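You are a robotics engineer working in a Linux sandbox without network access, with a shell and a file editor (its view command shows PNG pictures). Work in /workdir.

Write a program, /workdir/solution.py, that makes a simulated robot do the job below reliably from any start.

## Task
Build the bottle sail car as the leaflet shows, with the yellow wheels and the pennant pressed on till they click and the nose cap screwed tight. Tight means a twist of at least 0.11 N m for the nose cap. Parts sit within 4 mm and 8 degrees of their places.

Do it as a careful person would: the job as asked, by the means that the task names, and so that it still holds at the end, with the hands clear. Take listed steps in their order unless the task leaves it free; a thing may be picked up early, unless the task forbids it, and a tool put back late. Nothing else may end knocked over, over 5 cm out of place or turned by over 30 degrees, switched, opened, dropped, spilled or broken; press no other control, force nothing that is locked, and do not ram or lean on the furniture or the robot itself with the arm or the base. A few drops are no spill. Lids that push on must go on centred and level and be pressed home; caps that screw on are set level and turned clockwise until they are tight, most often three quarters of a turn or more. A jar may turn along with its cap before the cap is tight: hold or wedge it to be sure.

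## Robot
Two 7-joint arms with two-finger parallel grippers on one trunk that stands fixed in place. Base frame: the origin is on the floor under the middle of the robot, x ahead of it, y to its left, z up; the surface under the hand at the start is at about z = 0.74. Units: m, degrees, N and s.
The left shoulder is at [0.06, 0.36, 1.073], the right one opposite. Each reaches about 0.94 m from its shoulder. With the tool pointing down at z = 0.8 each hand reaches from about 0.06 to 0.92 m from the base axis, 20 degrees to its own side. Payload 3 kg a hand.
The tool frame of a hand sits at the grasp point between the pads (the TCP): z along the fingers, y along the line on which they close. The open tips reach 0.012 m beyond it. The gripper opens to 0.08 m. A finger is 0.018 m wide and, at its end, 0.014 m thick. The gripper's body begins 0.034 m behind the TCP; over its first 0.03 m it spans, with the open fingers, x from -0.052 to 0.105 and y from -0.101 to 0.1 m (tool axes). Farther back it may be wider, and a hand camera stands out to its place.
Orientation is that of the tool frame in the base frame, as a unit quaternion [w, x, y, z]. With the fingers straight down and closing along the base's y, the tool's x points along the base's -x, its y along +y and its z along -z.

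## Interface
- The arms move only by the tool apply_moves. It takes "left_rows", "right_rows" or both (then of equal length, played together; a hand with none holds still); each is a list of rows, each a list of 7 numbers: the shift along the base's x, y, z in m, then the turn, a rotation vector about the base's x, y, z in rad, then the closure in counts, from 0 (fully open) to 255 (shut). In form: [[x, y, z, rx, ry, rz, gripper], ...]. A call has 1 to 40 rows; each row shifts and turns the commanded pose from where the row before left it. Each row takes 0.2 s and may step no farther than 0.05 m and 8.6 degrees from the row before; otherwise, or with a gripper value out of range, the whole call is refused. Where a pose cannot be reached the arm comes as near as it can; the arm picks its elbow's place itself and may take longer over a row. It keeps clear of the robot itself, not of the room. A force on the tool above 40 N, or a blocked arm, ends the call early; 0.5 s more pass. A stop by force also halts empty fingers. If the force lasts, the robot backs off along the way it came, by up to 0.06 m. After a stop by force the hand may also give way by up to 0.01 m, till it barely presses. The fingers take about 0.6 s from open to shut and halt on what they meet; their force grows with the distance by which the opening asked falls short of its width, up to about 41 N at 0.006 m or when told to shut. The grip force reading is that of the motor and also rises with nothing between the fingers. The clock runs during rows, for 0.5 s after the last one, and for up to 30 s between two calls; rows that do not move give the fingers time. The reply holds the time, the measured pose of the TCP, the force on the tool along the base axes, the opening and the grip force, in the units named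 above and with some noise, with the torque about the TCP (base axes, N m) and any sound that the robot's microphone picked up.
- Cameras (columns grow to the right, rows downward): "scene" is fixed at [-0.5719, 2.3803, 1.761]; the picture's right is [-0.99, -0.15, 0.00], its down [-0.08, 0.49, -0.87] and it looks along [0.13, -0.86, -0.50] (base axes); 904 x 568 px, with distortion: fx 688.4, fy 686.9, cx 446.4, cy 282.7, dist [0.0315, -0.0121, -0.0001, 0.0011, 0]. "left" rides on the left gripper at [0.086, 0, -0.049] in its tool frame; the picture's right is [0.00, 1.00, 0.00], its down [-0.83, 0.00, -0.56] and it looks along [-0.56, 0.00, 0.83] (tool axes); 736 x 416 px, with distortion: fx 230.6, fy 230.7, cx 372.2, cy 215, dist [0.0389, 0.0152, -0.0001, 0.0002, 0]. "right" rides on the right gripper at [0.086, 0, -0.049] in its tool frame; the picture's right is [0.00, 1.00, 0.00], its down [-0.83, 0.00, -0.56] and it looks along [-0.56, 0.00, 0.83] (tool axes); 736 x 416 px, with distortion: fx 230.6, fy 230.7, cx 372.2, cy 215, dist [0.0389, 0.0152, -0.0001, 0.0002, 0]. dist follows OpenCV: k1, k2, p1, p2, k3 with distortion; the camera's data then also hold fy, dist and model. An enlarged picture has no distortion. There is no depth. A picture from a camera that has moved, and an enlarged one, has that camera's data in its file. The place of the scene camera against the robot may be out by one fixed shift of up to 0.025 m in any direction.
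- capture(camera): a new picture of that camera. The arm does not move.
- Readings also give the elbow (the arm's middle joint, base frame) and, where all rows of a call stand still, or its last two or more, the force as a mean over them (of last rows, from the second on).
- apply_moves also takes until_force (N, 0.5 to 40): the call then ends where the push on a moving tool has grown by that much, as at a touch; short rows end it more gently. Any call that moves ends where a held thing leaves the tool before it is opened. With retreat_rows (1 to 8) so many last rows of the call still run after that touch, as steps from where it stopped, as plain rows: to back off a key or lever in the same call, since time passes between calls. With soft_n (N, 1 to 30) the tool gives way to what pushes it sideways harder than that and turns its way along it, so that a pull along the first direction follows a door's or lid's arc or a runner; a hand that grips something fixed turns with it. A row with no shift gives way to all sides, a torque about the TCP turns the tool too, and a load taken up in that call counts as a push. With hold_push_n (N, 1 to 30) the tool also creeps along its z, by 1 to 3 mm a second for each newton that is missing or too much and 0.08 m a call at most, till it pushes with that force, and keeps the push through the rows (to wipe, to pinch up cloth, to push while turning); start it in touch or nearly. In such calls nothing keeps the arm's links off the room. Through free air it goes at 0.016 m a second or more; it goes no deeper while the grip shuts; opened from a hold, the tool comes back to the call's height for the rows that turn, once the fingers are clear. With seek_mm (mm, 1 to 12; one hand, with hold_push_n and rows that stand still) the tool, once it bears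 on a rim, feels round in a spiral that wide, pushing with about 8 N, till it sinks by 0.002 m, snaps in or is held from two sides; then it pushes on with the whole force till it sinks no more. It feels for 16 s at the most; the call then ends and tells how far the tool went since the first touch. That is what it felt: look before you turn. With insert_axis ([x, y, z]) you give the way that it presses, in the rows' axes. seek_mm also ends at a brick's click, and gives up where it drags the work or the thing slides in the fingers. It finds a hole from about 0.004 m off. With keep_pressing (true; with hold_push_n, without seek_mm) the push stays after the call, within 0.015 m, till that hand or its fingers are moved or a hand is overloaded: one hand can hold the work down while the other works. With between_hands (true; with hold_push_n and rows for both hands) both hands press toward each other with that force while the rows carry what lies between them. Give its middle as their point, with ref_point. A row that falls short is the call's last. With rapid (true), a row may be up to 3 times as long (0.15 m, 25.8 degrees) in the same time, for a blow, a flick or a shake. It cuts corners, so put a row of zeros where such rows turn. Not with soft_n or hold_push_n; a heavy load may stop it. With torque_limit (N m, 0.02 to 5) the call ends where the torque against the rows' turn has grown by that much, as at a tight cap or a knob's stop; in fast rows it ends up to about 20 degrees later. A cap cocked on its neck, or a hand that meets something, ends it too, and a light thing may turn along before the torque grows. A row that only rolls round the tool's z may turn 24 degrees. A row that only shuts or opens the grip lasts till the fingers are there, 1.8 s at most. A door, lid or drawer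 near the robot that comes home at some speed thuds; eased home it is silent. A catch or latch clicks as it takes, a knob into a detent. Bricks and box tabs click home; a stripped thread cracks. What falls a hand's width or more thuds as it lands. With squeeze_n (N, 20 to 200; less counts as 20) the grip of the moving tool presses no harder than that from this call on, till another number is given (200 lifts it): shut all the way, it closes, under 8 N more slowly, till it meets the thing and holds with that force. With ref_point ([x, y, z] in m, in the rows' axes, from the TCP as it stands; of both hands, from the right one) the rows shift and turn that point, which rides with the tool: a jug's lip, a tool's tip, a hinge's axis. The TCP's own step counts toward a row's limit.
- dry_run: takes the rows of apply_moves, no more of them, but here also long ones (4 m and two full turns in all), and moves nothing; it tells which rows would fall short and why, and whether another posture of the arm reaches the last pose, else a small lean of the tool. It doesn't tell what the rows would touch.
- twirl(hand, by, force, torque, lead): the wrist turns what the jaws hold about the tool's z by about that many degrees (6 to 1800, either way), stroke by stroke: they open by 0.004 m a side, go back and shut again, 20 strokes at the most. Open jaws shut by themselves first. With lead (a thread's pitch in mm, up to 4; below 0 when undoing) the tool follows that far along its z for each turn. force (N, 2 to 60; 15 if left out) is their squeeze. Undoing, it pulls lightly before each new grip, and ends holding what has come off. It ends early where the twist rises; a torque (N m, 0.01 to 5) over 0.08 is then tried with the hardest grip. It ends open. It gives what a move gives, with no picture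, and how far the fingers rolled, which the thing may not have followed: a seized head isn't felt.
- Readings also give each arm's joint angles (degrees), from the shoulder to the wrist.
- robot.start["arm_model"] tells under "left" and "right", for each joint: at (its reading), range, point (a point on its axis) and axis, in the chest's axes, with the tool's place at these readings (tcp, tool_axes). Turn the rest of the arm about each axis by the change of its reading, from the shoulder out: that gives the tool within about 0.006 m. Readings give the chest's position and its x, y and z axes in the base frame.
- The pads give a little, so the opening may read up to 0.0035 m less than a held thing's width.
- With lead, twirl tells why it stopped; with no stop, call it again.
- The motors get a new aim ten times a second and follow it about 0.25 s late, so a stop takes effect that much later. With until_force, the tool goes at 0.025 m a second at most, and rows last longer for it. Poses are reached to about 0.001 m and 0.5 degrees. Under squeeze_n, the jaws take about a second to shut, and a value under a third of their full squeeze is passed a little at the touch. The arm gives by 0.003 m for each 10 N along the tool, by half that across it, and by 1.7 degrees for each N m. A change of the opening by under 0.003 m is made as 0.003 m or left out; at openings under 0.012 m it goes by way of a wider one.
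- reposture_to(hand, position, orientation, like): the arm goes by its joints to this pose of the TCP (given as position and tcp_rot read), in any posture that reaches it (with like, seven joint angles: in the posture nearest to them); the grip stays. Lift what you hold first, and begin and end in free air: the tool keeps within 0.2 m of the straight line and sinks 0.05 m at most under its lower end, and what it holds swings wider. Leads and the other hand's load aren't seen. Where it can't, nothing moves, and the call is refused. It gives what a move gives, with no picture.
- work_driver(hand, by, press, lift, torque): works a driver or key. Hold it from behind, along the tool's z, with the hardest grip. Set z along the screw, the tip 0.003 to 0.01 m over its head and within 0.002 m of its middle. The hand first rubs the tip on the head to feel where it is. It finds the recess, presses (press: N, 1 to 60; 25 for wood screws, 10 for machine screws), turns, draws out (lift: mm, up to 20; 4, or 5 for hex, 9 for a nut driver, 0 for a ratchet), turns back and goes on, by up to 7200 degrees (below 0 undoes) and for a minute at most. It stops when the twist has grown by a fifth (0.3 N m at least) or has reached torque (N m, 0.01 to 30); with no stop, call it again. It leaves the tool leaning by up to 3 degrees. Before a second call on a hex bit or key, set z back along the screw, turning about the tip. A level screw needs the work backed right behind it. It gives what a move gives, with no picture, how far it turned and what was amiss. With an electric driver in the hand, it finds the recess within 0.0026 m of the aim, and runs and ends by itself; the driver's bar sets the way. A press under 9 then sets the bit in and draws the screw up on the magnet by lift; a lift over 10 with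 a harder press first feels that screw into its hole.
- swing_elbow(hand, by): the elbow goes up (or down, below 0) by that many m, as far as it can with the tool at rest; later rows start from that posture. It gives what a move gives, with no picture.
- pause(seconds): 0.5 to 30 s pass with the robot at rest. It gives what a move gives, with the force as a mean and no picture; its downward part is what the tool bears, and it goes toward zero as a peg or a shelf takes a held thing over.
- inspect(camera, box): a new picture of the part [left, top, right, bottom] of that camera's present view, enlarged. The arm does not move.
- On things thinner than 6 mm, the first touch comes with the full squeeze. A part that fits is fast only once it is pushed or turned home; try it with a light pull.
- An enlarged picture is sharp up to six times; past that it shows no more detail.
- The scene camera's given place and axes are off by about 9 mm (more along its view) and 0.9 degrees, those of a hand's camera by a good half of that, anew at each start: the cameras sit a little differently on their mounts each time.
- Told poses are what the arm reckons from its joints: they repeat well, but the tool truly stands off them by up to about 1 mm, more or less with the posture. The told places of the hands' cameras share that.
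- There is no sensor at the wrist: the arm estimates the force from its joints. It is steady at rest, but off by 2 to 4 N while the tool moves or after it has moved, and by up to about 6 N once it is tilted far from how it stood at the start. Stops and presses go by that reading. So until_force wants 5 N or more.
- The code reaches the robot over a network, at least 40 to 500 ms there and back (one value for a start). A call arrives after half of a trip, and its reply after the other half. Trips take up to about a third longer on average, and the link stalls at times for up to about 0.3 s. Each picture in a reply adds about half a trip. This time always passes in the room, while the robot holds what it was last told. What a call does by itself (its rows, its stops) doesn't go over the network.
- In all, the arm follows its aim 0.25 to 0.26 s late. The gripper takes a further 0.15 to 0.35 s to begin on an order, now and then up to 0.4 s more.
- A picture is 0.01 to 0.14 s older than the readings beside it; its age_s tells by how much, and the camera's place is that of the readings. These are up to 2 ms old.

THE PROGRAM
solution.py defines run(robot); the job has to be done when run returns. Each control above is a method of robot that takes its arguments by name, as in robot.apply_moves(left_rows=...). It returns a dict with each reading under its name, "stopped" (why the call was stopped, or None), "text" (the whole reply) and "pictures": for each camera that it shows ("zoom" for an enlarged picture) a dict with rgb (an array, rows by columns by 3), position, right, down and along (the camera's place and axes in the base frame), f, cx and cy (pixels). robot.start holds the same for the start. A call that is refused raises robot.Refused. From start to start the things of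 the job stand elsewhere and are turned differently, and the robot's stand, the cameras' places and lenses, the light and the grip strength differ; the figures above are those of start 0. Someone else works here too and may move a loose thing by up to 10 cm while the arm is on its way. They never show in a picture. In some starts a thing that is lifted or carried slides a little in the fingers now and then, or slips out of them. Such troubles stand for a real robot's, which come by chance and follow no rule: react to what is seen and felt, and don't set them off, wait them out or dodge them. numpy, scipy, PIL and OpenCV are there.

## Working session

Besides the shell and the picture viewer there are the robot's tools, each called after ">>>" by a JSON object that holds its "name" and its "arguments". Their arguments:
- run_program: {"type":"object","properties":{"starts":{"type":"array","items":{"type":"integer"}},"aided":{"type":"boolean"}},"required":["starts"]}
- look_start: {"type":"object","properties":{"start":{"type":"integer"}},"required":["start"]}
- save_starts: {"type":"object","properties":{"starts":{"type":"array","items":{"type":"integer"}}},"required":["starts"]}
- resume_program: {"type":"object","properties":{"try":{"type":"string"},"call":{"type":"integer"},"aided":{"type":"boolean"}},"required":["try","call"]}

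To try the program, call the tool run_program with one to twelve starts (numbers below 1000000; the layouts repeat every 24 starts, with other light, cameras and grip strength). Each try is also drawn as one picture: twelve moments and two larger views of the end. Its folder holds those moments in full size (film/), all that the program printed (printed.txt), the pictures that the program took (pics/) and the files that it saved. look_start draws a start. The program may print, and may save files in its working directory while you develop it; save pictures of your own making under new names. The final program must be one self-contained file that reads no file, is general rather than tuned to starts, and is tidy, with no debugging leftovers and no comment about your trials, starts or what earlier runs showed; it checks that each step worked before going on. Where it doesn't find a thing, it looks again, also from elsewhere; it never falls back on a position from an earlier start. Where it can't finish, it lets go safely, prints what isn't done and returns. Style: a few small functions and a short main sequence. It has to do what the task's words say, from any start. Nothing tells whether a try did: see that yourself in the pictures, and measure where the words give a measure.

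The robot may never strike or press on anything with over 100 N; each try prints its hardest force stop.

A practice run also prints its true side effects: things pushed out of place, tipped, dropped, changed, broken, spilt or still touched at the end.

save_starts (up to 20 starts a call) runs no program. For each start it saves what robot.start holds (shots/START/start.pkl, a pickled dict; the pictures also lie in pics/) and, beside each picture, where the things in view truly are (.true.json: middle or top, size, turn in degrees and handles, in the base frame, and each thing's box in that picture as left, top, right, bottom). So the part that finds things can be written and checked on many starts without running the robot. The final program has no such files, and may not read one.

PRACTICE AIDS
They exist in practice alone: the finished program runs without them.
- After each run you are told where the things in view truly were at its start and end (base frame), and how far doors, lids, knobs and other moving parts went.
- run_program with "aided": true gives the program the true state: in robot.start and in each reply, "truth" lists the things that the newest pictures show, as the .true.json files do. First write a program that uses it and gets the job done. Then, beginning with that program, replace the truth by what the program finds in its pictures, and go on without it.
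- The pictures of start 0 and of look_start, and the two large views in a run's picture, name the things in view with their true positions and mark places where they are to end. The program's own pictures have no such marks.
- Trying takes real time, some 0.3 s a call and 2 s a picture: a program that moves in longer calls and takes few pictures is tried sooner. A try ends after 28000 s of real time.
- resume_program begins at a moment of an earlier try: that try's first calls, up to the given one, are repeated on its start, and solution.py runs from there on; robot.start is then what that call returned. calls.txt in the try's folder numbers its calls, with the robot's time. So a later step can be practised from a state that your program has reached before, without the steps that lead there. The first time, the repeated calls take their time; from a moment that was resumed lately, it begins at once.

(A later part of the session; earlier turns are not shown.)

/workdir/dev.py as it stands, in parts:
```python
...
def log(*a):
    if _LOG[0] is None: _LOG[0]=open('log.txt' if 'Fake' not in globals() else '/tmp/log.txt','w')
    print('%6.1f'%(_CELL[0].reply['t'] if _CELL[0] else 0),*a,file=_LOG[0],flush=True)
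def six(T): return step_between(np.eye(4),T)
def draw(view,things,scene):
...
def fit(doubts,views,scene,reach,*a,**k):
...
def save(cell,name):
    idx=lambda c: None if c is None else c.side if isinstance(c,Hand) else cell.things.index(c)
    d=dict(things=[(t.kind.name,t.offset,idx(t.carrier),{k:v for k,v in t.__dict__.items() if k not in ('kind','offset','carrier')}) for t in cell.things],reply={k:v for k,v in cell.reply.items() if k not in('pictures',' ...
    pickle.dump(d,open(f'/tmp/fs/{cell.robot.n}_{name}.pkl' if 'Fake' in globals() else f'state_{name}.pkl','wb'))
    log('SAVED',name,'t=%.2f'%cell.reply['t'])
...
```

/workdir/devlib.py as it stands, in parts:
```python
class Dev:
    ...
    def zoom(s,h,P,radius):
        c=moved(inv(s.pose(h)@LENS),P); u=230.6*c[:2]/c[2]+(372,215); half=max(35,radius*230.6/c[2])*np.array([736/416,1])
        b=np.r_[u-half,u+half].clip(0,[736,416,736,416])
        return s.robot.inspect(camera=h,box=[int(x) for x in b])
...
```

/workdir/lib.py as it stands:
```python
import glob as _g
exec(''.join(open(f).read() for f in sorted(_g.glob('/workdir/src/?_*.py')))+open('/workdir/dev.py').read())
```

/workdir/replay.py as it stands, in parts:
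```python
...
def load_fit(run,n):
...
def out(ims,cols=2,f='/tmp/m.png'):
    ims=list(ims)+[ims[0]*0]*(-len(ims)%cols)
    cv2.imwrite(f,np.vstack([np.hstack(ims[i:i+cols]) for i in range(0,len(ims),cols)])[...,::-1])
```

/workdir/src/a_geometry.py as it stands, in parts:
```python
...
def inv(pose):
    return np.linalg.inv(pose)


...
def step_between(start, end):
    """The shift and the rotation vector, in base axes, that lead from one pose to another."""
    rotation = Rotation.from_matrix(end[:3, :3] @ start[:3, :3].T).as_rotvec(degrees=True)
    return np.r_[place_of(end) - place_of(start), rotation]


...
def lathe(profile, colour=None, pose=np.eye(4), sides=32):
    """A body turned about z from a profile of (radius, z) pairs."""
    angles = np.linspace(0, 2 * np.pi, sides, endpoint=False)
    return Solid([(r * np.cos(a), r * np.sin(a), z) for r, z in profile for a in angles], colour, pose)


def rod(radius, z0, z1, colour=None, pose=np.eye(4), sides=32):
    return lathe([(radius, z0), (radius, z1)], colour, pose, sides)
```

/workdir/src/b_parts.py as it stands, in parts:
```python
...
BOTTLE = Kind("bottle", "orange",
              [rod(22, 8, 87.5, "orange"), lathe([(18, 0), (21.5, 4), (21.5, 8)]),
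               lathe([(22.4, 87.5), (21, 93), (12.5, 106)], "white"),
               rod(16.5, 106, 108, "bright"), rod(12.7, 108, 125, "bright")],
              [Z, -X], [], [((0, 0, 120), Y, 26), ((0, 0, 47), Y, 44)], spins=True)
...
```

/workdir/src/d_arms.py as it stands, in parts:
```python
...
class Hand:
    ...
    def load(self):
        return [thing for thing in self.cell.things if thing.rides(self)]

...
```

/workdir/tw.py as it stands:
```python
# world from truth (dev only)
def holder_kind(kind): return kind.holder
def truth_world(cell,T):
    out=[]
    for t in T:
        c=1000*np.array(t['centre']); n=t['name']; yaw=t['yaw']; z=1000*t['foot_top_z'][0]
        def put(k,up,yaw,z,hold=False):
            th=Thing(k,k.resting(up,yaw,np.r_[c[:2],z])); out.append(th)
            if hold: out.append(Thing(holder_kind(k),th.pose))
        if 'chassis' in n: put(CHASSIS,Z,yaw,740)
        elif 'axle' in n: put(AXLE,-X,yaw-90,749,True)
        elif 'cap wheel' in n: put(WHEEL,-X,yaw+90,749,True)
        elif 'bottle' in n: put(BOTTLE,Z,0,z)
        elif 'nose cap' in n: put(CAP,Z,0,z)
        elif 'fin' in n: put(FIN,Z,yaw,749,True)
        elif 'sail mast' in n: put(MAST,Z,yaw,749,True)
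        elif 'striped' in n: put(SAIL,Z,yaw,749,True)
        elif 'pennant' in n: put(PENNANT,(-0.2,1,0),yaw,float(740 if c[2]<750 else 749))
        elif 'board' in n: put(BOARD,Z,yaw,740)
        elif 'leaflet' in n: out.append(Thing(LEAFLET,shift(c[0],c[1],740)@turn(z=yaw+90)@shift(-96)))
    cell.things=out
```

```bash
cd /workdir; cat /tmp/f1.txt | uniq -c | cut -c1-120; f(){ awk -v t=$2 '$1>t' runs/024_start$1/log.txt | grep -v -E "recognise|back_off|let_go|survey|make_room|station" | sed -E 's/plan\((left|right) c=[0-9.]+ w=([0-9.]+) at (\[[^]]*\]) (z\[[^]]*\]).*\) /plan(\1 w\2 \3 \4) /' | cut -c1-190; }; f 73 225 | head -70
```

```text
      1 == layout 19
      1 no grip on the cap serves; trying again
      1     TROUBLE no grip on the cap serves
      1 no grip on the cap serves; trying again
      1     TROUBLE no grip on the cap serves
      1 no grip on the cap serves; trying again
      1     TROUBLE no grip on the cap serves
      1 no grip on the cap serves; trying again
      1     TROUBLE no grip on the cap serves
      1 no grip on the cap serves; trying again
      1     TROUBLE no grip on the cap serves
      1 no grip on the cap serves; trying again
      1     TROUBLE no grip on the cap serves
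      1 no grip on the cap serves; trying again
      1     TROUBLE no grip on the cap serves
      1 no grip on the cap serves; trying again
      1     TROUBLE no grip on the cap serves
      1 Not done: cap, fin, mast, sail, pennant
      1    built 5 sim 448 s, calls 186, cpu 87 s
      1 == layout 20
      1    built 10 sim 883 s, calls 393, cpu 86 s
      1 == layout 21
      1    built 10 sim 892 s, calls 392, cpu 60 s
      1 == layout 22
      1    fake: near limit right [ -17.7   71.4    3.    30.    -4.5  139.6 -181.8] t 413
      1 no grip on the pennant serves; trying again
      1     TROUBLE no grip on the pennant serves
      1 no grip on the pennant serves; trying again
      1     TROUBLE no grip on the pennant serves
      1 no grip on the pennant serves; trying again
      1     TROUBLE no grip on the pennant serves
      1 no grip on the pennant serves; trying again
      1     TROUBLE no grip on the pennant serves
      1 no grip on the pennant serves; trying again
      1     TROUBLE no grip on the pennant serves
      1 no grip on the pennant serves; trying again
      1     TROUBLE no grip on the pennant serves
      1 no grip on the pennant serves; trying again
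      1     TROUBLE no grip on the pennant serves
      1 no grip on the pennant serves; trying again
      1     TROUBLE no grip on the pennant serves
      1 Not done: pennant
      1    built 9 sim 860 s, calls 398, cpu 352 s
      1 == layout 23
      1 the right hand has no clear way; trying again
      1     TROUBLE the right hand has no clear way
      1 the right hand has no clear way; trying again
      1     TROUBLE the right hand has no clear way
      1 the right hand has no clear way; trying again
      1     TROUBLE the right hand has no clear way
      1 the right hand has no clear way; trying again
      1     TROUBLE the right hand has no clear way
      1 the right hand has no clear way; trying again
      1     TROUBLE the right hand has no clear way
      1 the right hand has no clear way; trying again
      1     TROUBLE the right hand has no clear way
      1 the right hand has no clear way; trying again
      1     TROUBLE the right hand has no clear way
      1 the right hand has no clear way; trying again
      1     TROUBLE the right hand has no clear way
      1 Not done: front axle, rear axle, rear wheel, front wheel, bottle, cap, fin, mast, sail, pennant
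      1    built 0 sim 110 s, calls 61, cpu 62 s
      1 == layout 9
      1 no grip on the pennant serves; trying again
      1     TROUBLE no grip on the pennant serves
      1 no grip on the pennant serves; trying again
      1     TROUBLE no grip on the pennant serves
      1 no grip on the pennant serves; trying again
      1     TROUBLE no grip on the pennant serves
      1 no grip on the pennant serves; trying again
      1     TROUBLE no grip on the pennant serves
      1 no grip on the pennant serves; trying again
      1     TROUBLE no grip on the pennant serves
      1 no grip on the pennant serves; trying again
      1     TROUBLE no grip on the pennant serves
      1 no grip on the pennant serves; trying again
      1     TROUBLE no grip on the pennant serves
      1 no grip on the pennant serves; trying again
      1     TROUBLE no grip on the pennant serves
      1 Not done: pennant
      1    built 9 sim 843 s, calls 386, cpu 398 s
 233.1 calibrate right [320 300 280 170 150] [30 45 65]
 238.3   fit#38 (0.4s) chassis 0.90/170 d=[ 1.5  1.   0.  -0.   0.  -0.2]
 245.2   fit#39 (0.8s) chassis 0.95/332 d=[ 0.3 -1.2  0.   0.  -0.   0.4]
 254.9   fit#40 (1.2s) chassis 0.97/493 d=[-0.7 -0.1  0.  -0.   0.  -0.1]
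 268.4   fit#41 (1.5s) chassis 0.96/632 d=[ 0.   0.1  0.  -0.  -0.  -0.2]
 276.4   fit#42 (1.9s) chassis 0.95/717 d=[-0.1  0.1  0.  -0.  -0.  -0. ]
 284.5 SAVED bottle t=284.50
 284.5 plan_work_place  [] -90
 284.5   -> [pose[686.   1. 761.] h-112  []] (0.9s)
 284.5 fetch  bottle 
 284.5 grasp plan(left w26 [548.  99. 869.] z[-0.7  0.2 -0.6]) bottle
 302.4   fit#43 (0.3s) bottle 0.92/106 d=[-0.6  0.1 -0.6 -0.   0.1  0.7]
 306.2      l 6 {'until_force': 8} [548.   99.1 868.2] w44.0 F [-2.1 -0.2  1. ] M [0.16, -0.22, 0.15]  
 308.3      l 1 {'squeeze_n': 20} [548.1  99.  868.3] w25.0 F [-2.1 -0.1  1.1] M [0.15, -0.22, 0.13]  
 310.1   fit#44 (0.3s) bottle 0.85/97 d=[-4.2  0.6 -0.   0.5  0.3 -0.1]
 310.1 line_up plan(left w26 [548.  99. 869.] z[-0.7  0.2 -0.6]) bottle 
 329.2   fit#45 (1.4s) bottle 0.43/209 d=[ 1.1 -1.5 -0.4  0.3  0.   0.1] chassis 0.92/96 d=[-1.5 -1.   1.3  0.   0.3 -0. ]
 332.8   fit#46 (1.2s) bottle 0.55/215 d=[-0.3 -0.   2.7 -0.6 -1.9 -0. ] chassis 0.97/94 d=[-0.2  0.1 -0.7  0.  -0.3 -0.2]
 332.8 slide_in plan(left w26 [548.  99. 869.] z[-0.7  0.2 -0.6]) bottle 
 337.2      l 9 {'until_force': 6} [719.4  87.1 801.7] w25.0 F [-1.1  0.2  0.1] M [-0.09, -0.12, 0.1]  
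 337.2   fit#47 (1.8s) bottle 0.60/219 d=[ 0.8  0.2  0.4 -0.4 -2.1  0.2] chassis 0.99/91 d=[ 0.2 -0.2  0.8 -0.2 -0.1  0.2]
 341.6      l 6 {'until_force': 7} [719.1  86.7 779.2] w25.0 F [-2.  -0.3  2.1] M [0.02, -0.2, 0.04]  
 341.6   fit#48 (1.7s) bottle 0.60/203 d=[-0.9  0.5  3.2 -0.7  2.3 -0.2] chassis 0.95/106 d=[-0.3  0.3  0.3  0.   0.1  0.2]
 341.6 stands (np.float64(1.8762195434426303), np.float64(0.20630046964672713)) [1.9 1.2]
 347.1 SAVED cap t=347.10
 357.7 plan_work_place  [] -90
 357.7   -> [pose[684.   0. 761.] h-112  []] (0.7s)
 357.7 fetch  cap 
 357.7 plan_regrip  cap  []
 357.7   -> plan(inf) (5.4s)
 357.7 fetch TROUBLE no grip on the cap serves
 357.7 TROUBLE no grip on the cap serves
 357.7 recover 
 375.0 SAVED cap t=375.00
 378.0 plan_work_place  [] -90
 378.0   -> [pose[684.   0. 761.] h-112  []] (0.6s)
 378.0 fetch  cap 
 378.0 plan_regrip  cap  []
 378.0   -> plan(inf) (4.4s)
 378.0 fetch TROUBLE no grip on the cap serves
 378.0 TROUBLE no grip on the cap serves
 378.0 recover 
 390.1 SKIP cap
 390.1 SAVED fin t=390.10
 390.1 fetch  fin 
 390.1 grasp plan(right w3 [ 623. -365.  787.] z[-0. -0. -1.]) fin
 403.3   fit#49 (0.2s) fin 0.97/94 d=[ 1.  -0.8 -0.2  0.1 -0.4  0.5]
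 406.9      r 6 {'until_force': 8} [ 624.  -365.2  787.4] w21.0 F [-0.3 -3.9  0.4] M [0.22, 0.07, 0.04]  
 408.2      r 1 {'squeeze_n': 200} [ 624.  -365.4  787.5] w2.2 F [-0.3 -4.1  0.4] M [0.24, 0.11, 0.04]  
 409.9   fit#50 (0.2s) fin 0.93/75 d=[ 0.8 -0.9  0.7  0.6 -0.4 -0.4]
 409.9 line_up plan(right w3 [ 623. -365.  787.] z[-0. -0. -1.]) fin 
 421.0   fit#51 (1.0s) fin 0.88/129 d=[ 0.1  1.2 -0.7 -0.5  0.   0.5] chassis 0.96/118 d=[ 1.1  0.4 -1.   0.2 -0.1 -0.1]
 424.0   fit#52 (1.3s) fin 0.88/139 d=[ 0.1 -0.1 -0.2 -0.3  0.2 -0.1] chassis 0.97/119 d=[ 0.   0.2 -0.5 -0.1  0.1  0. ]
 424.0 slide_in plan(right w3 [ 623. -365.  787.] z[-0. -0. -1.]) fin 
 428.7      r 9 {'until_force': 6} [647.5 -93.  802.4] w2.2 F [-1.1 -2.8 -0.3] M [0.15, -0.06, 0.19]  
 428.7   fit#53 (1.4s) fin 0.83/115 d=[ 0.4  0.4 -0.  -0.  -0.2 -0.1] chassis 0.95/119 d=[ 0.2  0.  -0.1 -0.1 -0.  -0. ]
 432.0      r 2 {'until_force': 7} [647.4 -92.9 795.4] w2.2 F [-1.5 -2.7  2.1] M [0.29, -0.13, 0.02]  
 432.0   fit#54 (1.2s) fin 0.97/80 d=[-0.2  0.4 -0.5 -0.5  0.   0.4] chassis 0.93/121 d=[-0.3 -0.1  0.6  0.3  0.  -0. ]
 432.0 stands (np.float64(-0.18711793213136332), np.float64(0.5410472526534874)) [0.6 1. ]
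 436.9 SAVED mast t=436.90
 447.8 fetch  mast 
 447.8 grasp plan(right w7.6 [ 755. -371.  909.] z[ 0. -0. -1.]) mast
 462.2   fit#55 (0.3s) mast 0.96/25 d=[-0.2  0.8 -0.1  0.7 -0.  -1.6]
 465.9      r 5 {'until_force': 8} [ 754.7 -372.7  908.4] w26.2 F [ 1.3 -4.2 -0.5] M [0.5, 0.17, -0.02]  
 467.4      r 1 {'squeeze_n': 200} [ 754.7 -372.5  908.7] w7.3 F [-0.7 -1.6 -0.4] M [0.22, 0.01, -0.06]  
 469.2   fit#56 (0.2s) mast 0.95/19 d=[ 0.2 -0.1 -0.2 -0.   0.1 -0.2]
 469.2 line_up plan(right w7.6 [ 755. -371.  909.] z[ 0. -0. -1.]) mast 
 473.9 SLIP/REFUSED hest axes: [[1.0, 0.0001, -0.0001], [-0.0001, 1.0, 0.0001], [0.0001, -0.0001, 1.0]] | heard: thud | stopped in row 14 (right hand): the held thing left the tool; the comm
 473.9 line_up TROUBLE something slipped out of the right hand
 473.9 TROUBLE something slipped out of the right hand
```

```bash
cd /workdir; cat > lg.sh <<'E'
# lg.sh rundir t0 t1
awk -v t=$2 -v u=${3:-99999} '$1>t && $1<u' runs/$1/log.txt | grep -v -E "back_off|let_go|survey|make_room|station|plan_work|fetch|slide_in|until_force.: 8|squeeze_n| (grasp|line_up|hold|put) TROUBLE" | sed -E 's/plan\((left|right) c=[0-9.]+ w=([0-9.]+) at (\[[^]]*\]) (z\[[^]]*\]).*\) /plan(\1 w\2 \3 \4) /; s/ \([0-9.]+s\)//; s/ +/ /g; s/ M \[[^]]*\]//' | cut -c1-170
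E
sh lg.sh 024_start73 474 520; echo; sh lg.sh 024_start78 570; echo;  sh lg.sh 024_start80 240
```

```text
 479.6 SAVED mast t=479.60
 484.9 recognise#57 red left [780. 722. 780.] -> None 0.5s
 484.9 recognise#58 red left [713. 699. 780.] -> None 1.9s
 484.9 recognise#59 red left [698. 735. 780.] -> None 0.6s
 484.9 recognise#60 red left [721. 732. 780.] -> None 3.5s
 484.9 recognise#61 red right [ 710. -281. 780.] -> None 0.5s
 484.9 recognise#62 red right [652. -61. 780.] -> ('mast', array([646., -28., 749.]), [-1.0, -0.0, -0.06], -10) 3.3s
 484.9 plan_regrip mast [ ]
 484.9 -> plan(inf)
 484.9 TROUBLE no grip on the mast serves
 484.9 recover 
 516.6 SAVED mast t=516.60
 516.6 plan_regrip mast [ ]
 516.6 -> plan(inf)
 516.6 TROUBLE no grip on the mast serves
 516.6 recover 

 574.6 r 26 {'until_force': 7} [656.6 -2.8 904.9] w12.7 F [-0.7 1.5 4.7] 
 574.6 fit#66 sail 0.76/123 d=[-0.1 0.1 -1.6 0.1 0. 0.2] mast 0.67/48 d=[ 0.1 0.6 -0.5 0.3 0.3 -0.1] chassis 0.77/77 d=[ 0.1 0.7 -0.7 0.5 -0.3 -0.1]
 574.6 stands (np.float64(0.4389071471884274), np.float64(0.29111589216381095)) [0.5 0.7]
 580.5 SAVED pennant t=580.50
 590.9 grasp plan(right w16 [ 739. -205. 765.] z[ 0.4 -0.3 -0.9]) pennant
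 604.7 fit#67 pennant 0.97/161 d=[-3. 0.3 -0.8 0. -0.7 -0.4]
 611.7 fit#68 pennant 0.97/91 d=[ 0.6 -0.1 1.2 0.2 -0.3 0.3]
 611.7 line_up plan(right w16 [ 739. -205. 765.] z[ 0.4 -0.3 -0.9]) pennant 
 624.7 fit#69 pennant 0.93/121 d=[-1. 0.7 -0.8 0.6 0.4 0.6] mast 0.91/55 d=[ 0.8 -1.6 0.9 -0. -0.4 -1.6] chassis 0.00/0 d=[ 2.2 -1.8 0.6 -0.2 -0.1 -1.6]
 627.8 fit#70 pennant 0.91/137 d=[ 0.1 0.3 0.1 -0.3 -0.1 -0. ] mast 0.91/58 d=[ 0. 0.2 0.1 -0. 0. 0.9] chassis 0.00/0 d=[-0.7 0.3 0. -0. 0. 0.9]
 632.6 r 9 {'until_force': 6} [661.7 -10.3 934.4] w15.0 F [-0.6 1.9 1.1] 
 632.6 fit#71 pennant 0.97/131 d=[ 0.4 0. 0.4 0.2 -0. -0. ] mast 0.76/29 d=[ 0.1 0.2 -0. 0. 0. -0.4] chassis 0.00/0 d=[ 0.4 0.2 0. 0. 0. -0.4]
 635.7 r 2 {'until_force': 7} [662.1 -10.3 928.9] w15.0 F [1.7 1.9 3.5] 
 635.7 fit#72 pennant 0.97/131 d=[-0.2 0.2 -0.3 0.1 0. 0. ] mast 0.31/13 d=[-0.5 1.5 0. -0.1 -0. -0.9] chassis 0.00/0 d=[ 0.2 1.4 0. -0. -0. -0.9]
 635.7 TROUBLE the mast is not where it was
 635.7 recover 
 640.2 fit#73 pennant 0.93/107 d=[ 0.5 -1.1 -0.1 -0.7 -0.5 -0.9]
 640.2 set_down right
 644.3 SAVED pennant t=644.30
 656.6 line_up plan(right w15 [661. -8. 926.] z[-0.5 0.7 -0.5]) pennant 
 672.7 fit#74 pennant 0.96/114 d=[-0.5 0.9 -0. 0.5 0.8 0.6] mast 0.91/55 d=[ 0.9 -1.6 -0.1 0.1 0. -0.1] chassis 0.00/0 d=[ 1. -1.6 -0. 0. 0. -0.1]
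 676.6 fit#75 pennant 0.93/136 d=[ 0.2 -0.5 0.5 -0.1 -0.2 0.1] mast 0.84/57 d=[ 0.7 -1. 0.2 -0.3 -0.3 0.2] chassis 0.00/0 d=[ 0.6 -1. 0.1 -0.1 -0.1 0.2]
 681.7 r 9 {'until_force': 6} [662.3 -10.4 934.5] w15.0 F [1.1 0.9 1.6] 
 681.7 fit#76 pennant 0.97/131 d=[-0.1 0.5 0.1 0.2 -0.2 -0. ] mast 0.77/31 d=[ 0.4 0.6 -0.1 0.2 -0.1 -0.1] chassis 0.00/0 d=[ 0.6 0.6 -0. 0.1 -0. -0.1]
 684.9 r 2 {'until_force': 7} [662. -9.9 928.6] w15.0 F [-0.1 1.4 2.6] 
 684.9 fit#77 pennant 0.95/133 d=[-0.1 0. -0.3 -0.1 0.2 0.1] mast 0.31/13 d=[-1.2 1.7 0. -0.1 -0. -1.2] chassis 0.00/0 d=[-0.2 1.5 -0. -0. -0. -1.2]
 684.9 TROUBLE the mast is not where it was
 684.9 recover 
 690.0 fit#78 pennant 0.98/89 d=[ 0.7 -1.2 -0.3 -0.5 -0.1 -1.1]
 690.0 set_down right
 695.0 SKIP pennant

 243.2 fit#33 chassis 0.97/471 d=[ 0.1 0.6 0. 0. -0. -0.5]
 253.0 fit#34 chassis 0.97/632 d=[-0. 0. 0. 0. 0. -0.]
 261.5 fit#35 chassis 0.98/706 d=[-0.1 -0.2 0. -0. -0. 0.1]
 270.9 SAVED bottle t=270.90
 270.9 -> [pose[720. 123. 761.] h-82 [bottle]]
 270.9 grasp plan(left w26 [613. 208. 863.] z[ 0. 0. -1.]) bottle
 287.7 fit#36 bottle 0.65/79 d=[-1.1 -2.6 0.6 -0.1 0.1 -0.6]
 294.8 fit#37 bottle 0.46/76 d=[-1.3 0.9 0.3 0.3 0.2 0.3]
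 294.8 put plan(left w26 [613. 208. 863.] z[ 0. 0. -1.]) bottle
 298.9 SLIP/REFUSED 01, 0.0003, 1.073] | chest axes: [[1.0, 0.0001, 0.0], [-0.0001, 1.0, -0.0001], [0.0, 0.0001, 1.0]] | stopped in row 11 (left hand): the held thing lef
 298.9 TROUBLE something slipped out of the left hand
 298.9 recover 
 304.4 SAVED bottle t=304.40
 309.9 recognise#38 orange right [675. 398. 780.] -> ('bottle', array([666., 370., 812.]), [0.0, 0.01, 1.0], 1) 3.0s
 309.9 -> [pose[720. 123. 761.] h-82 [bottle]]
 309.9 grasp plan(left w26 [665. 369. 873.] z[ 0. 0. -1.]) bottle
 329.5 fit#39 bottle 0.86/78 d=[-4.8 -4.7 -0.3 -0.1 -0. -2.8]
 329.5 grasp plan(left w26 [661. 365. 873.] z[ 0. 0. -1.]) bottle
 336.4 fit#40 bottle 0.86/79 d=[-0.4 0.2 -0.2 -0.1 0.1 -0.3]
 343.7 fit#41 bottle 0.55/77 d=[-0.1 0.5 -0.5 -0.2 0.2 0.5]
 343.7 put plan(left w26 [661. 365. 873.] z[ 0. 0. -1.]) bottle
 349.5 fit#42 bottle 0.49/77 d=[ 0.2 1. -0.8 -0.1 -0.5 -0.3]
 352.5 l 8 {'until_force': 7} [576. 643. 864.6] w25.2 F [ 0.4 0.1 -0.9] 
 355.7 fit#43 bottle 0.67/79 d=[-0.3 -0.8 0.2 0.1 0.1 0.7]
 355.7 grasp plan(left w26 [575. 644. 863.] z[-0.8 0.2 -0.5]) bottle
 364.7 fit#44 bottle 0.11/55 d=[-1.1 0.3 0.3 0. 0. -0.4]
 364.7 TROUBLE the bottle is not where it was
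 364.7 recover 
 370.4 SKIP bottle
 370.4 SAVED fin t=370.40
 375.6 grasp plan(right w3 [ 614. -269. 788.] z[-0. 0.2 -1. ]) fin
 389.8 fit#45 fin 0.89/99 d=[ 2.3 -2.2 0.2 -0. -0.6 -1. ]
 395.9 fit#46 fin 0.95/96 d=[ 0.6 2.1 -1.2 0.2 0.2 0.2]
 395.9 line_up plan(right w3 [ 614. -269. 788.] z[-0. 0.2 -1. ]) fin 
 408.1 fit#47 fin 0.88/162 d=[ 0. 0.1 0.2 -0.1 -0.2 -0.1] chassis 0.99/126 d=[ 0.2 -0.3 0.6 0.1 0.1 0.1]
 411.0 fit#48 fin 0.91/172 d=[-0.1 -0.2 -0.4 -0.4 -0.1 0.2] chassis 0.99/132 d=[-0. 0. -0.2 -0.1 0. 0. ]
 415.1 r 9 {'until_force': 6} [733.5 20.4 804. ] w2.5 F [ 0.5 -0.7 0.8] 
 415.1 fit#49 fin 0.88/149 d=[-0.1 0.7 0.3 0.3 0.2 -0.1] chassis 0.98/132 d=[-0.2 0.3 -0.1 0. -0. 0. ]
 418.1 r 3 {'until_force': 7} [733.3 20.5 796.9] w2.5 F [ 0.8 -2.1 3.5] 
 418.1 fit#50 fin 0.98/150 d=[-0.1 0.2 -0.6 -0.5 -0.4 0.6] chassis 0.96/135 d=[ 0.1 -0.2 -0.1 -0. -0. 0. ]
 418.1 stands (np.float64(-0.010609487093192038), np.float64(0.6162626981283098)) [0.7 0.9]
 422.7 SAVED mast t=422.70
 434.1 grasp plan(right w7.6 [ 746. -259. 909.] z[-0.2 0.1 -1. ]) mast
 450.8 fit#51 mast 0.95/21 d=[-2.4 -0.6 -0. 0.3 0.8 -6. ]
 457.4 fit#52 mast 0.94/18 d=[-1.5 0.5 -0.1 0.6 1.4 -0. ]
 457.4 line_up plan(right w7.6 [ 746. -259. 909.] z[-0.2 0.1 -1. ]) mast 
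 470.1 fit#53 mast 0.88/34 d=[-1.2 -1.5 -0.1 -1.1 1.6 0.8] chassis 0.87/134 d=[-0.1 -0.2 0.4 -0.1 -0. -0.1]
 473.6 fit#54 mast 0.88/33 d=[-0.4 0.5 0.4 0.1 0.1 0.5] chassis 0.88/137 d=[-0.2 -0.1 0.2 -0. 0. -0. ]
 478.4 r 9 {'until_force': 6} [724.6 74.2 937.8] w7.3 F [ 0.1 -0.9 1. ] 
 478.4 fit#55 mast 0.94/34 d=[ 0.5 -0.4 0.7 -0. -0.3 0.2] chassis 0.87/137 d=[-0.1 -0. -0.4 0.1 -0.2 -0. ]
 482.3 r 6 {'until_force': 7} [724.7 74.5 916. ] w7.3 F [ 1.4 -0.4 4.6] 
 482.3 fit#56 mast 0.91/34 d=[-0.4 -0.2 0.1 0. 0.1 0.1] chassis 0.88/145 d=[-0. -0.1 0.3 -0. -0.1 -0.1]
 482.3 stands (np.float64(0.8059055926753793), np.float64(0.046646976331436774)) [0.8 0. ]
 487.4 SAVED sail t=487.40
 499.3 grasp plan(right w13 [ 705. -118. 830.] z[-0. 0.2 -1. ]) sail
 513.3 fit#57 sail 0.67/93 d=[ 1. 0.4 -1.1 0.1 0.1 -0.7]
 520.0 fit#58 sail 0.78/85 d=[ 1.5 -0.5 -7.5 1.9 -0.2 5. ]
 520.0 line_up plan(right w13 [ 705. -118. 830.] z[-0. 0.2 -1. ]) sail 
 522.9 SLIP/REFUSED ion: [0.0, 0.0001, 1.073] | chest axes: [[1.0, 0.0, -0.0001], [0.0, 1.0, 0.0], [0.0001, 0.0, 1.0]] | stopped in row 5 (right hand): the held thing lef
 522.9 TROUBLE something slipped out of the right hand
 522.9 recover 
 528.3 SAVED sail t=528.30
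 533.4 recognise#59 pink right [ 711. -150. 780.] -> ('sail', array([ 732., -134., 794.]), [-0.05, -0.0, 1.0], -38) 2.8s
 533.4 grasp plan(left w13 [ 709. -117. 829.] z[ 0.2 -0.2 -1. ]) sail
 551.0 fit#60 sail 0.86/161 d=[-2.2 0.1 -0.6 -0.2 -0. -2.3]
 557.8 fit#61 sail 0.66/144 d=[-0.5 -0.8 -0.6 0.7 1.1 -0.1]
 557.8 line_up plan(left w13 [ 709. -117. 829.] z[ 0.2 -0.2 -1. ]) sail 
 568.9 fit#62 sail 0.74/212 d=[ 0.1 -0.8 0.2 -1.3 -0.1 2.9] mast 0.82/83 d=[-0.8 0.4 -0.7 0. 0.2 0.3] chassis 0.94/16 d=[-1. 0.4 -0.4 0.2 0.1 0.3]
 572.4 fit#63 sail 0.80/220 d=[ 0.1 0.5 -0.1 -0.1 -0.1 0.4] mast 0.84/87 d=[-0.2 -0. -0.3 -0. 0. 0.2] chassis 1.00/16 d=[-0.3 -0. -0.1 0.1 -0.1 0.2]
 576.6 l 9 {'until_force': 6} [ 726. 75.4 1005.9] w12.6 F [ 0.9 -1.1 -2.4] 
 576.6 fit#64 sail 0.80/223 d=[-0.1 -0.3 0.3 0.1 0.1 -0.2] mast 0.86/79 d=[ 0.2 0.1 0.4 0.1 -0.1 -0. ] chassis 0.86/14 d=[ 0.2 0.1 0.3 -0.1 0. -0. ]
 585.0 l 26 {'until_force': 7} [726.5 75.5 904.6] w12.6 F [1.3 0.8 2.4] 
 585.0 fit#65 sail 0.76/192 d=[-0.3 -0.8 -0.4 0.5 0.2 0.9] mast 0.81/32 d=[-0.1 -0.9 0.2 0.1 0.3 0. ] chassis 0.98/82 d=[-0.3 -0.8 -0.4 0. 0.3 0. ]
 585.0 stands (np.float64(1.395142304991241), np.float64(0.41542877812701684)) [1.5 0.9]
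 591.3 SAVED pennant t=591.30
 601.6 grasp plan(right w16 [ 566. -164. 765.] z[-0. -0.6 -0.8]) pennant
 614.7 fit#66 pennant 0.99/180 d=[-0.4 -0.5 -0.2 -0.6 -0.3 -0.3]
 621.5 fit#67 pennant 0.86/109 d=[ 0.7 -0.5 1.4 1.7 -0.5 -0.2]
 621.5 line_up plan(right w16 [ 566. -164. 765.] z[-0. -0.6 -0.8]) pennant 
 635.1 fit#68 pennant 0.94/115 d=[-0. -0.8 0.3 -1.2 -0.4 3.1] mast 0.93/54 d=[ 0.7 0.8 0.3 0.1 0. -0.7] chassis 0.00/0 d=[ 1.3 0.9 0.2 -0. 0. -0.7]
 638.6 fit#69 pennant 0.97/124 d=[-0.4 -0.6 -0.4 -0.1 0.8 0.5] mast 0.86/51 d=[-0.2 0. -0.3 0.2 0. 0.5] chassis 0.00/0 d=[-0.6 -0. -0.1 0.1 0. 0.5]
 642.7 r 9 {'until_force': 6} [725.2 66.8 935.5] w15.1 F [ 1.1 -0.2 -0.8] 
 642.7 fit#70 pennant 0.91/129 d=[ 0.4 0. 0.6 -0.2 -1. -0.4] mast 0.69/26 d=[ 0.5 -0.5 0. -0.1 0. 0.8] chassis 0.00/0 d=[-0.2 -0.6 -0. -0. 0. 0.8]
 645.6 r 2 {'until_force': 7} [725.1 67.6 929.6] w15.1 F [ 2.3 -0.8 2.2] 
 645.6 fit#71 pennant 0.93/134 d=[ 0. -0.4 -0.5 0.1 0. -0.6] mast 0.60/10 d=[-0.3 -0.7 -0. 0.1 -0. 0.1] chassis 0.00/0 d=[-0.4 -0.7 -0. 0. -0. 0.1]
 645.6 stands (np.float64(2.456776667316394), np.float64(1.1231903574271076))
 650.8 hold pennant 
 650.8 grasp plan(left w16 [727. 73. 933.] z[-0. 0. -1.]) pennant
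 667.1 fit#72 pennant 0.97/99 d=[-1.5 -1. 0.5 0.2 -0.4 0.6] mast 0.00/0 d=[-0.4 1.5 0.6 0.8 -0.4 -0.8] chassis 1.00/30 d=[ 0.3 1.6 0.2 -0.4 -0.4 -0.8]
 678.3 fit#73 pennant 0.90/58 d=[-0.5 0.7 0.2 1. 0.1 0.1]
 680.4 fit#74 pennant 0.89/57 d=[-0.1 -0.1 0.2 -0.1 0. 0.1]
 680.4 press_on plan(left w16 [727. 73. 933.] z[-0. 0. -1.]) pennant pennant
 682.3 push 1.5 out 2.5 off 1.7 F 2.8 [-0.1 -0.2 2.8] [0.5 0.2 0.2]
 683.6 push 3.0 out 2.3 off 1.4 F 4.6 [0. 0.3 4.6] [0.6 0.2 0.2]
 684.9 push 4.5 out 2.3 off 1.8 F 6.8 [0.4 0.5 6.8] [0.5 0.2 0.2]
 686.2 push 6.0 out 2.1 off 1.8 F 10.2 [ 0.2 0.5 10.2] [0.5 0.3 0.2]
 687.5 push 7.5 out 2.1 off 1.9 F 12.0 [ 0.1 0.4 12. ] [0.5 0.3 0.2]
 688.8 push 9.0 out 2.0 off 2.0 F 13.7 [-0.4 0.4 13.7] [0.5 0.2 0.2]
 690.1 push 10.5 out 1.7 off 2.2 F 17.8 [-0.3 -0.7 17.8] [0.5 0.3 0.3]
 691.4 l 3 {} [728.1 72.2 932.2] w15.1 F [ 1.8 -2.2 18.6] {'heard': 'snap'}
 691.4 push 12.0 out 0.9 off 2.1 F 17.8 [-1.2 -0.3 17.8] [0.5 0.3 0.2]
 692.7 eased left [727. 72.2 932.5] w15.1 F [ 2.9 -2. 3.5]
```

```bash
cd /workdir; ls runs/024_start73/film | tail -4; python - <<'E'
from PIL import Image
import glob
a=Image.open('runs/024_start73/film.png'); print(a.size)
W=Image.new('RGB',(1472,416*3))
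z=sorted(glob.glob('runs/024_start73/pics/*zoom.png'))
print(len(z))
import re
W.paste(Image.open(z[-5]).rotate(180),(0,0)); W.paste(Image.open(z[-6]).rotate(180),(736,0))
W.paste(Image.open('runs/024_start80/fit044.jpg'),(0,416)); W.paste(Image.open('runs/024_start80/fit039.jpg'),(736,416))
W.paste(Image.open('runs/024_start73/fit045.jpg'),(0,832))
W.save('/tmp/m.png')
E
```

```text
08_284s.png
09_358s.png
10_448s.png
11_554s.png
(1280, 1000)
182
```

View /tmp/m.png

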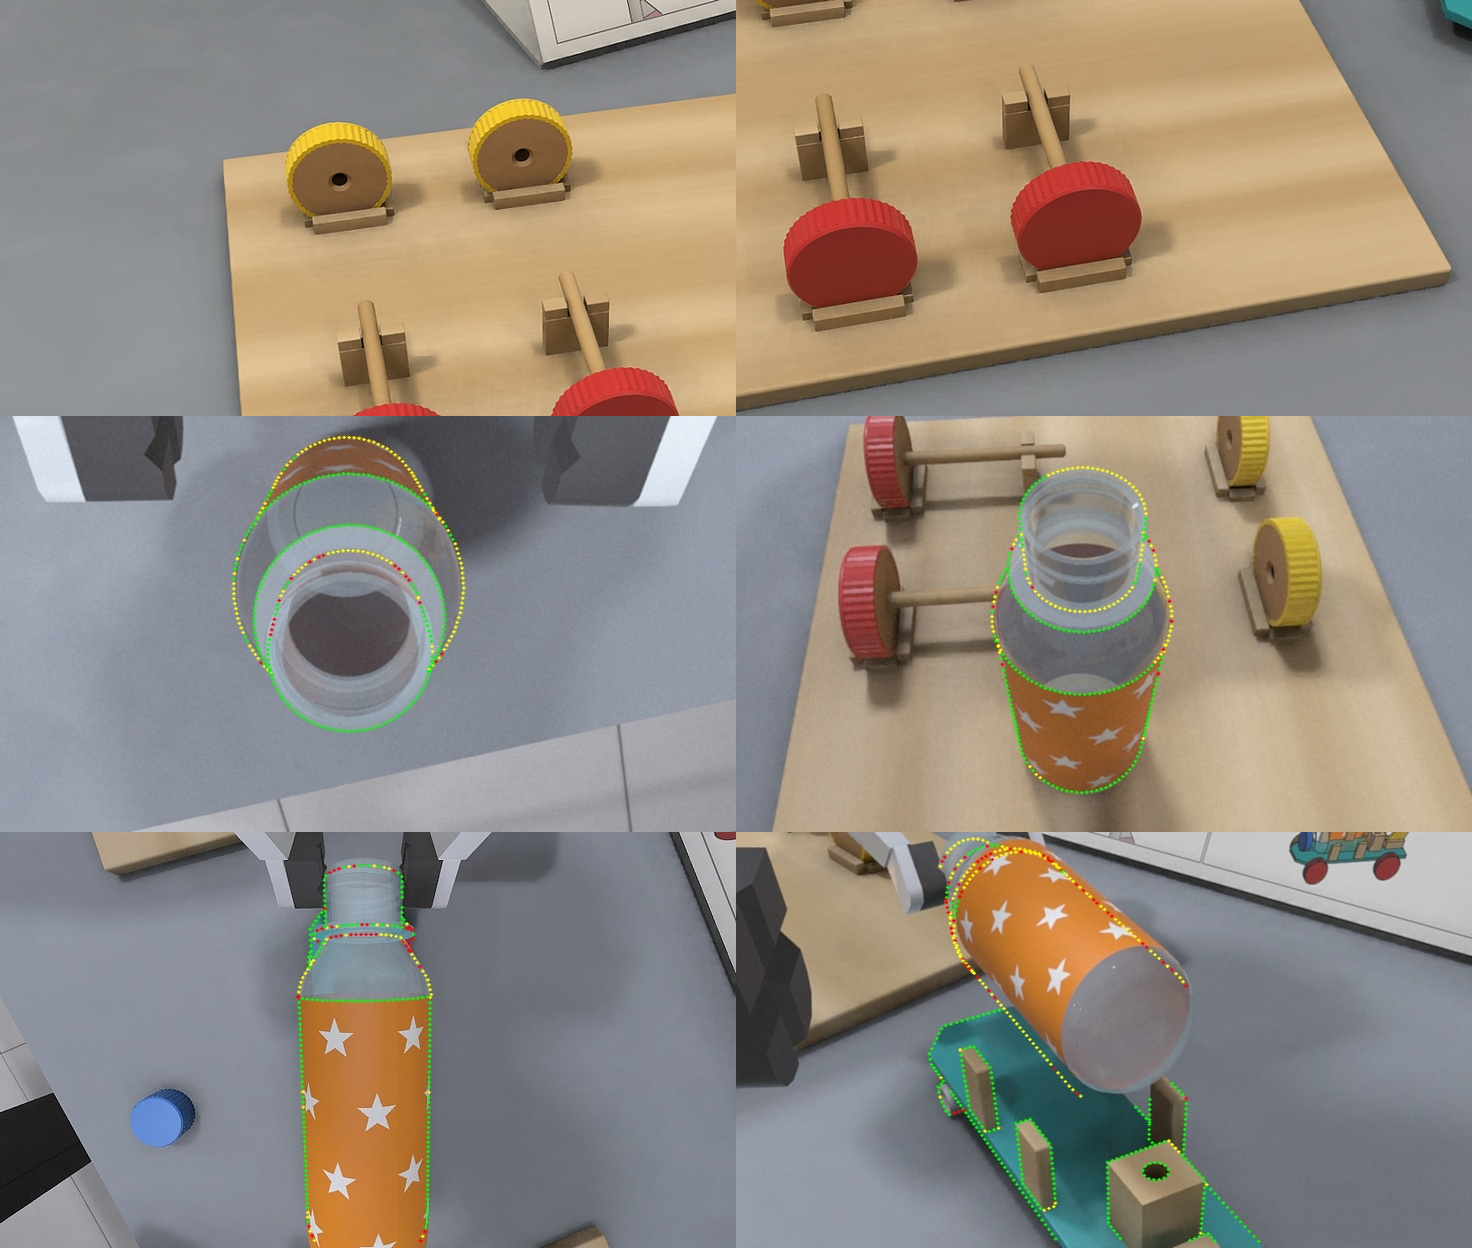

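```bash
cd /workdir; cat > /tmp/rb.py <<'E'
import os; os.chdir('/workdir'); import sys; sys.path.insert(0,'.')
from replay import *
print([ (t['size']) for t in __import__('truths').load(1) if 'bottle' in t['name']])
def model(R=22,z0=8,z1=87.5):
    BOTTLE.shape[:]=[rod(R, z0, z1, "orange"), lathe([(R+.2, z1), (R-1, z1+5.5), (12.5, 106)], "white"), rod(16.5, 106, 108, "bright"), rod(12.7, 108, 125, "bright")]
ims=[]
for R in (22,21.5,21,20.5):
    model(R)
    for n in (44,45,47,48):
        T,D,V,a=load_fit('024_start73',n)
        t=list(D)[0]; b=t.pose
        s,h=fit(D,V,T,*a); print(R,n,'%.3f'%s,h[0].mean().round(2),len(h[0]),step_between(b,t.pose), six(inv(list(D)[-1].pose)@t.pose)[:3])
        if R==21 and n in (44,45,48): ims+=[draw(v,[t],T) for v in V]
out(ims,2)
E
OMP_NUM_THREADS=1 python /tmp/rb.py
```

```text
[[0.044, 0.044, 0.125]]
22 44 0.581 0.85 97 [-4.2  0.6 -0.   0.5  0.3  0. ] [0. 0. 0.]
22 45 1.669 0.4 246 [ 1.1 -1.4 -0.2  0.6 -0.6  0.1] [36.8  1.6 71.8]
22 47 2.175 0.53 259 [ 0.8  0.2  0.4 -0.3 -2.   0.2] [36.4  0.8 53.3]
22 48 2.268 0.45 222 [-1.1  0.6  3.  -1.   0.8 -0.3] [36.8 -0.4 33.7]
21.5 44 0.592 0.91 96 [-0.9 -0.2 -0.4  0.3 -0.6  0.1] [ 0. -0.  0.]
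21.5 45 1.921 0.71 245 [ 1.2 -1.4  3.  -0.4 -1.9  0.2] [36.7  1.8 75. ]
21.5 47 2.509 0.71 257 [0.3 0.2 0.9 0.1 0.2 0.1] [36.6  0.3 53.9]
21.5 48 2.421 0.73 222 [-1.4  0.6  3.9 -2.1 -0.1 -0.4] [36.9 -0.6 34.6]
21 44 0.579 0.89 97 [ 0.7 -0.6  0.   0.5 -0.1  0.4] [ 0. -0.  0.]
21 45 1.842 0.57 241 [ 1.  -1.6  4.8 -0.9 -0.3  0. ] [36.9  0.9 76. ]
21 47 2.489 0.64 255 [ 0.1  0.2  2.6 -0.5  0.3 -0. ] [36.8  0.2 55.4]
21 48 2.491 0.71 221 [-1.6  0.6  5.5 -2.7  0.3 -0.5] [37.  -0.7 36.1]
20.5 44 0.555 0.91 96 [ 2.7 -1.2  0.1  0.5 -0.2  0.3] [0. 0. 0.]
20.5 45 1.896 0.68 240 [ 1.  -1.6  6.6 -0.9  0.4  0.1] [36.9  1.2 77.6]
20.5 47 2.311 0.62 252 [-0.   0.1  3.9 -1.4 -0.1 -0.1] [36.9 -0.  56.6]
20.5 48 2.325 0.68 221 [-1.6  0.5  7.1 -3.2  1.4 -0.5] [37.1 -0.8 37.7]
```

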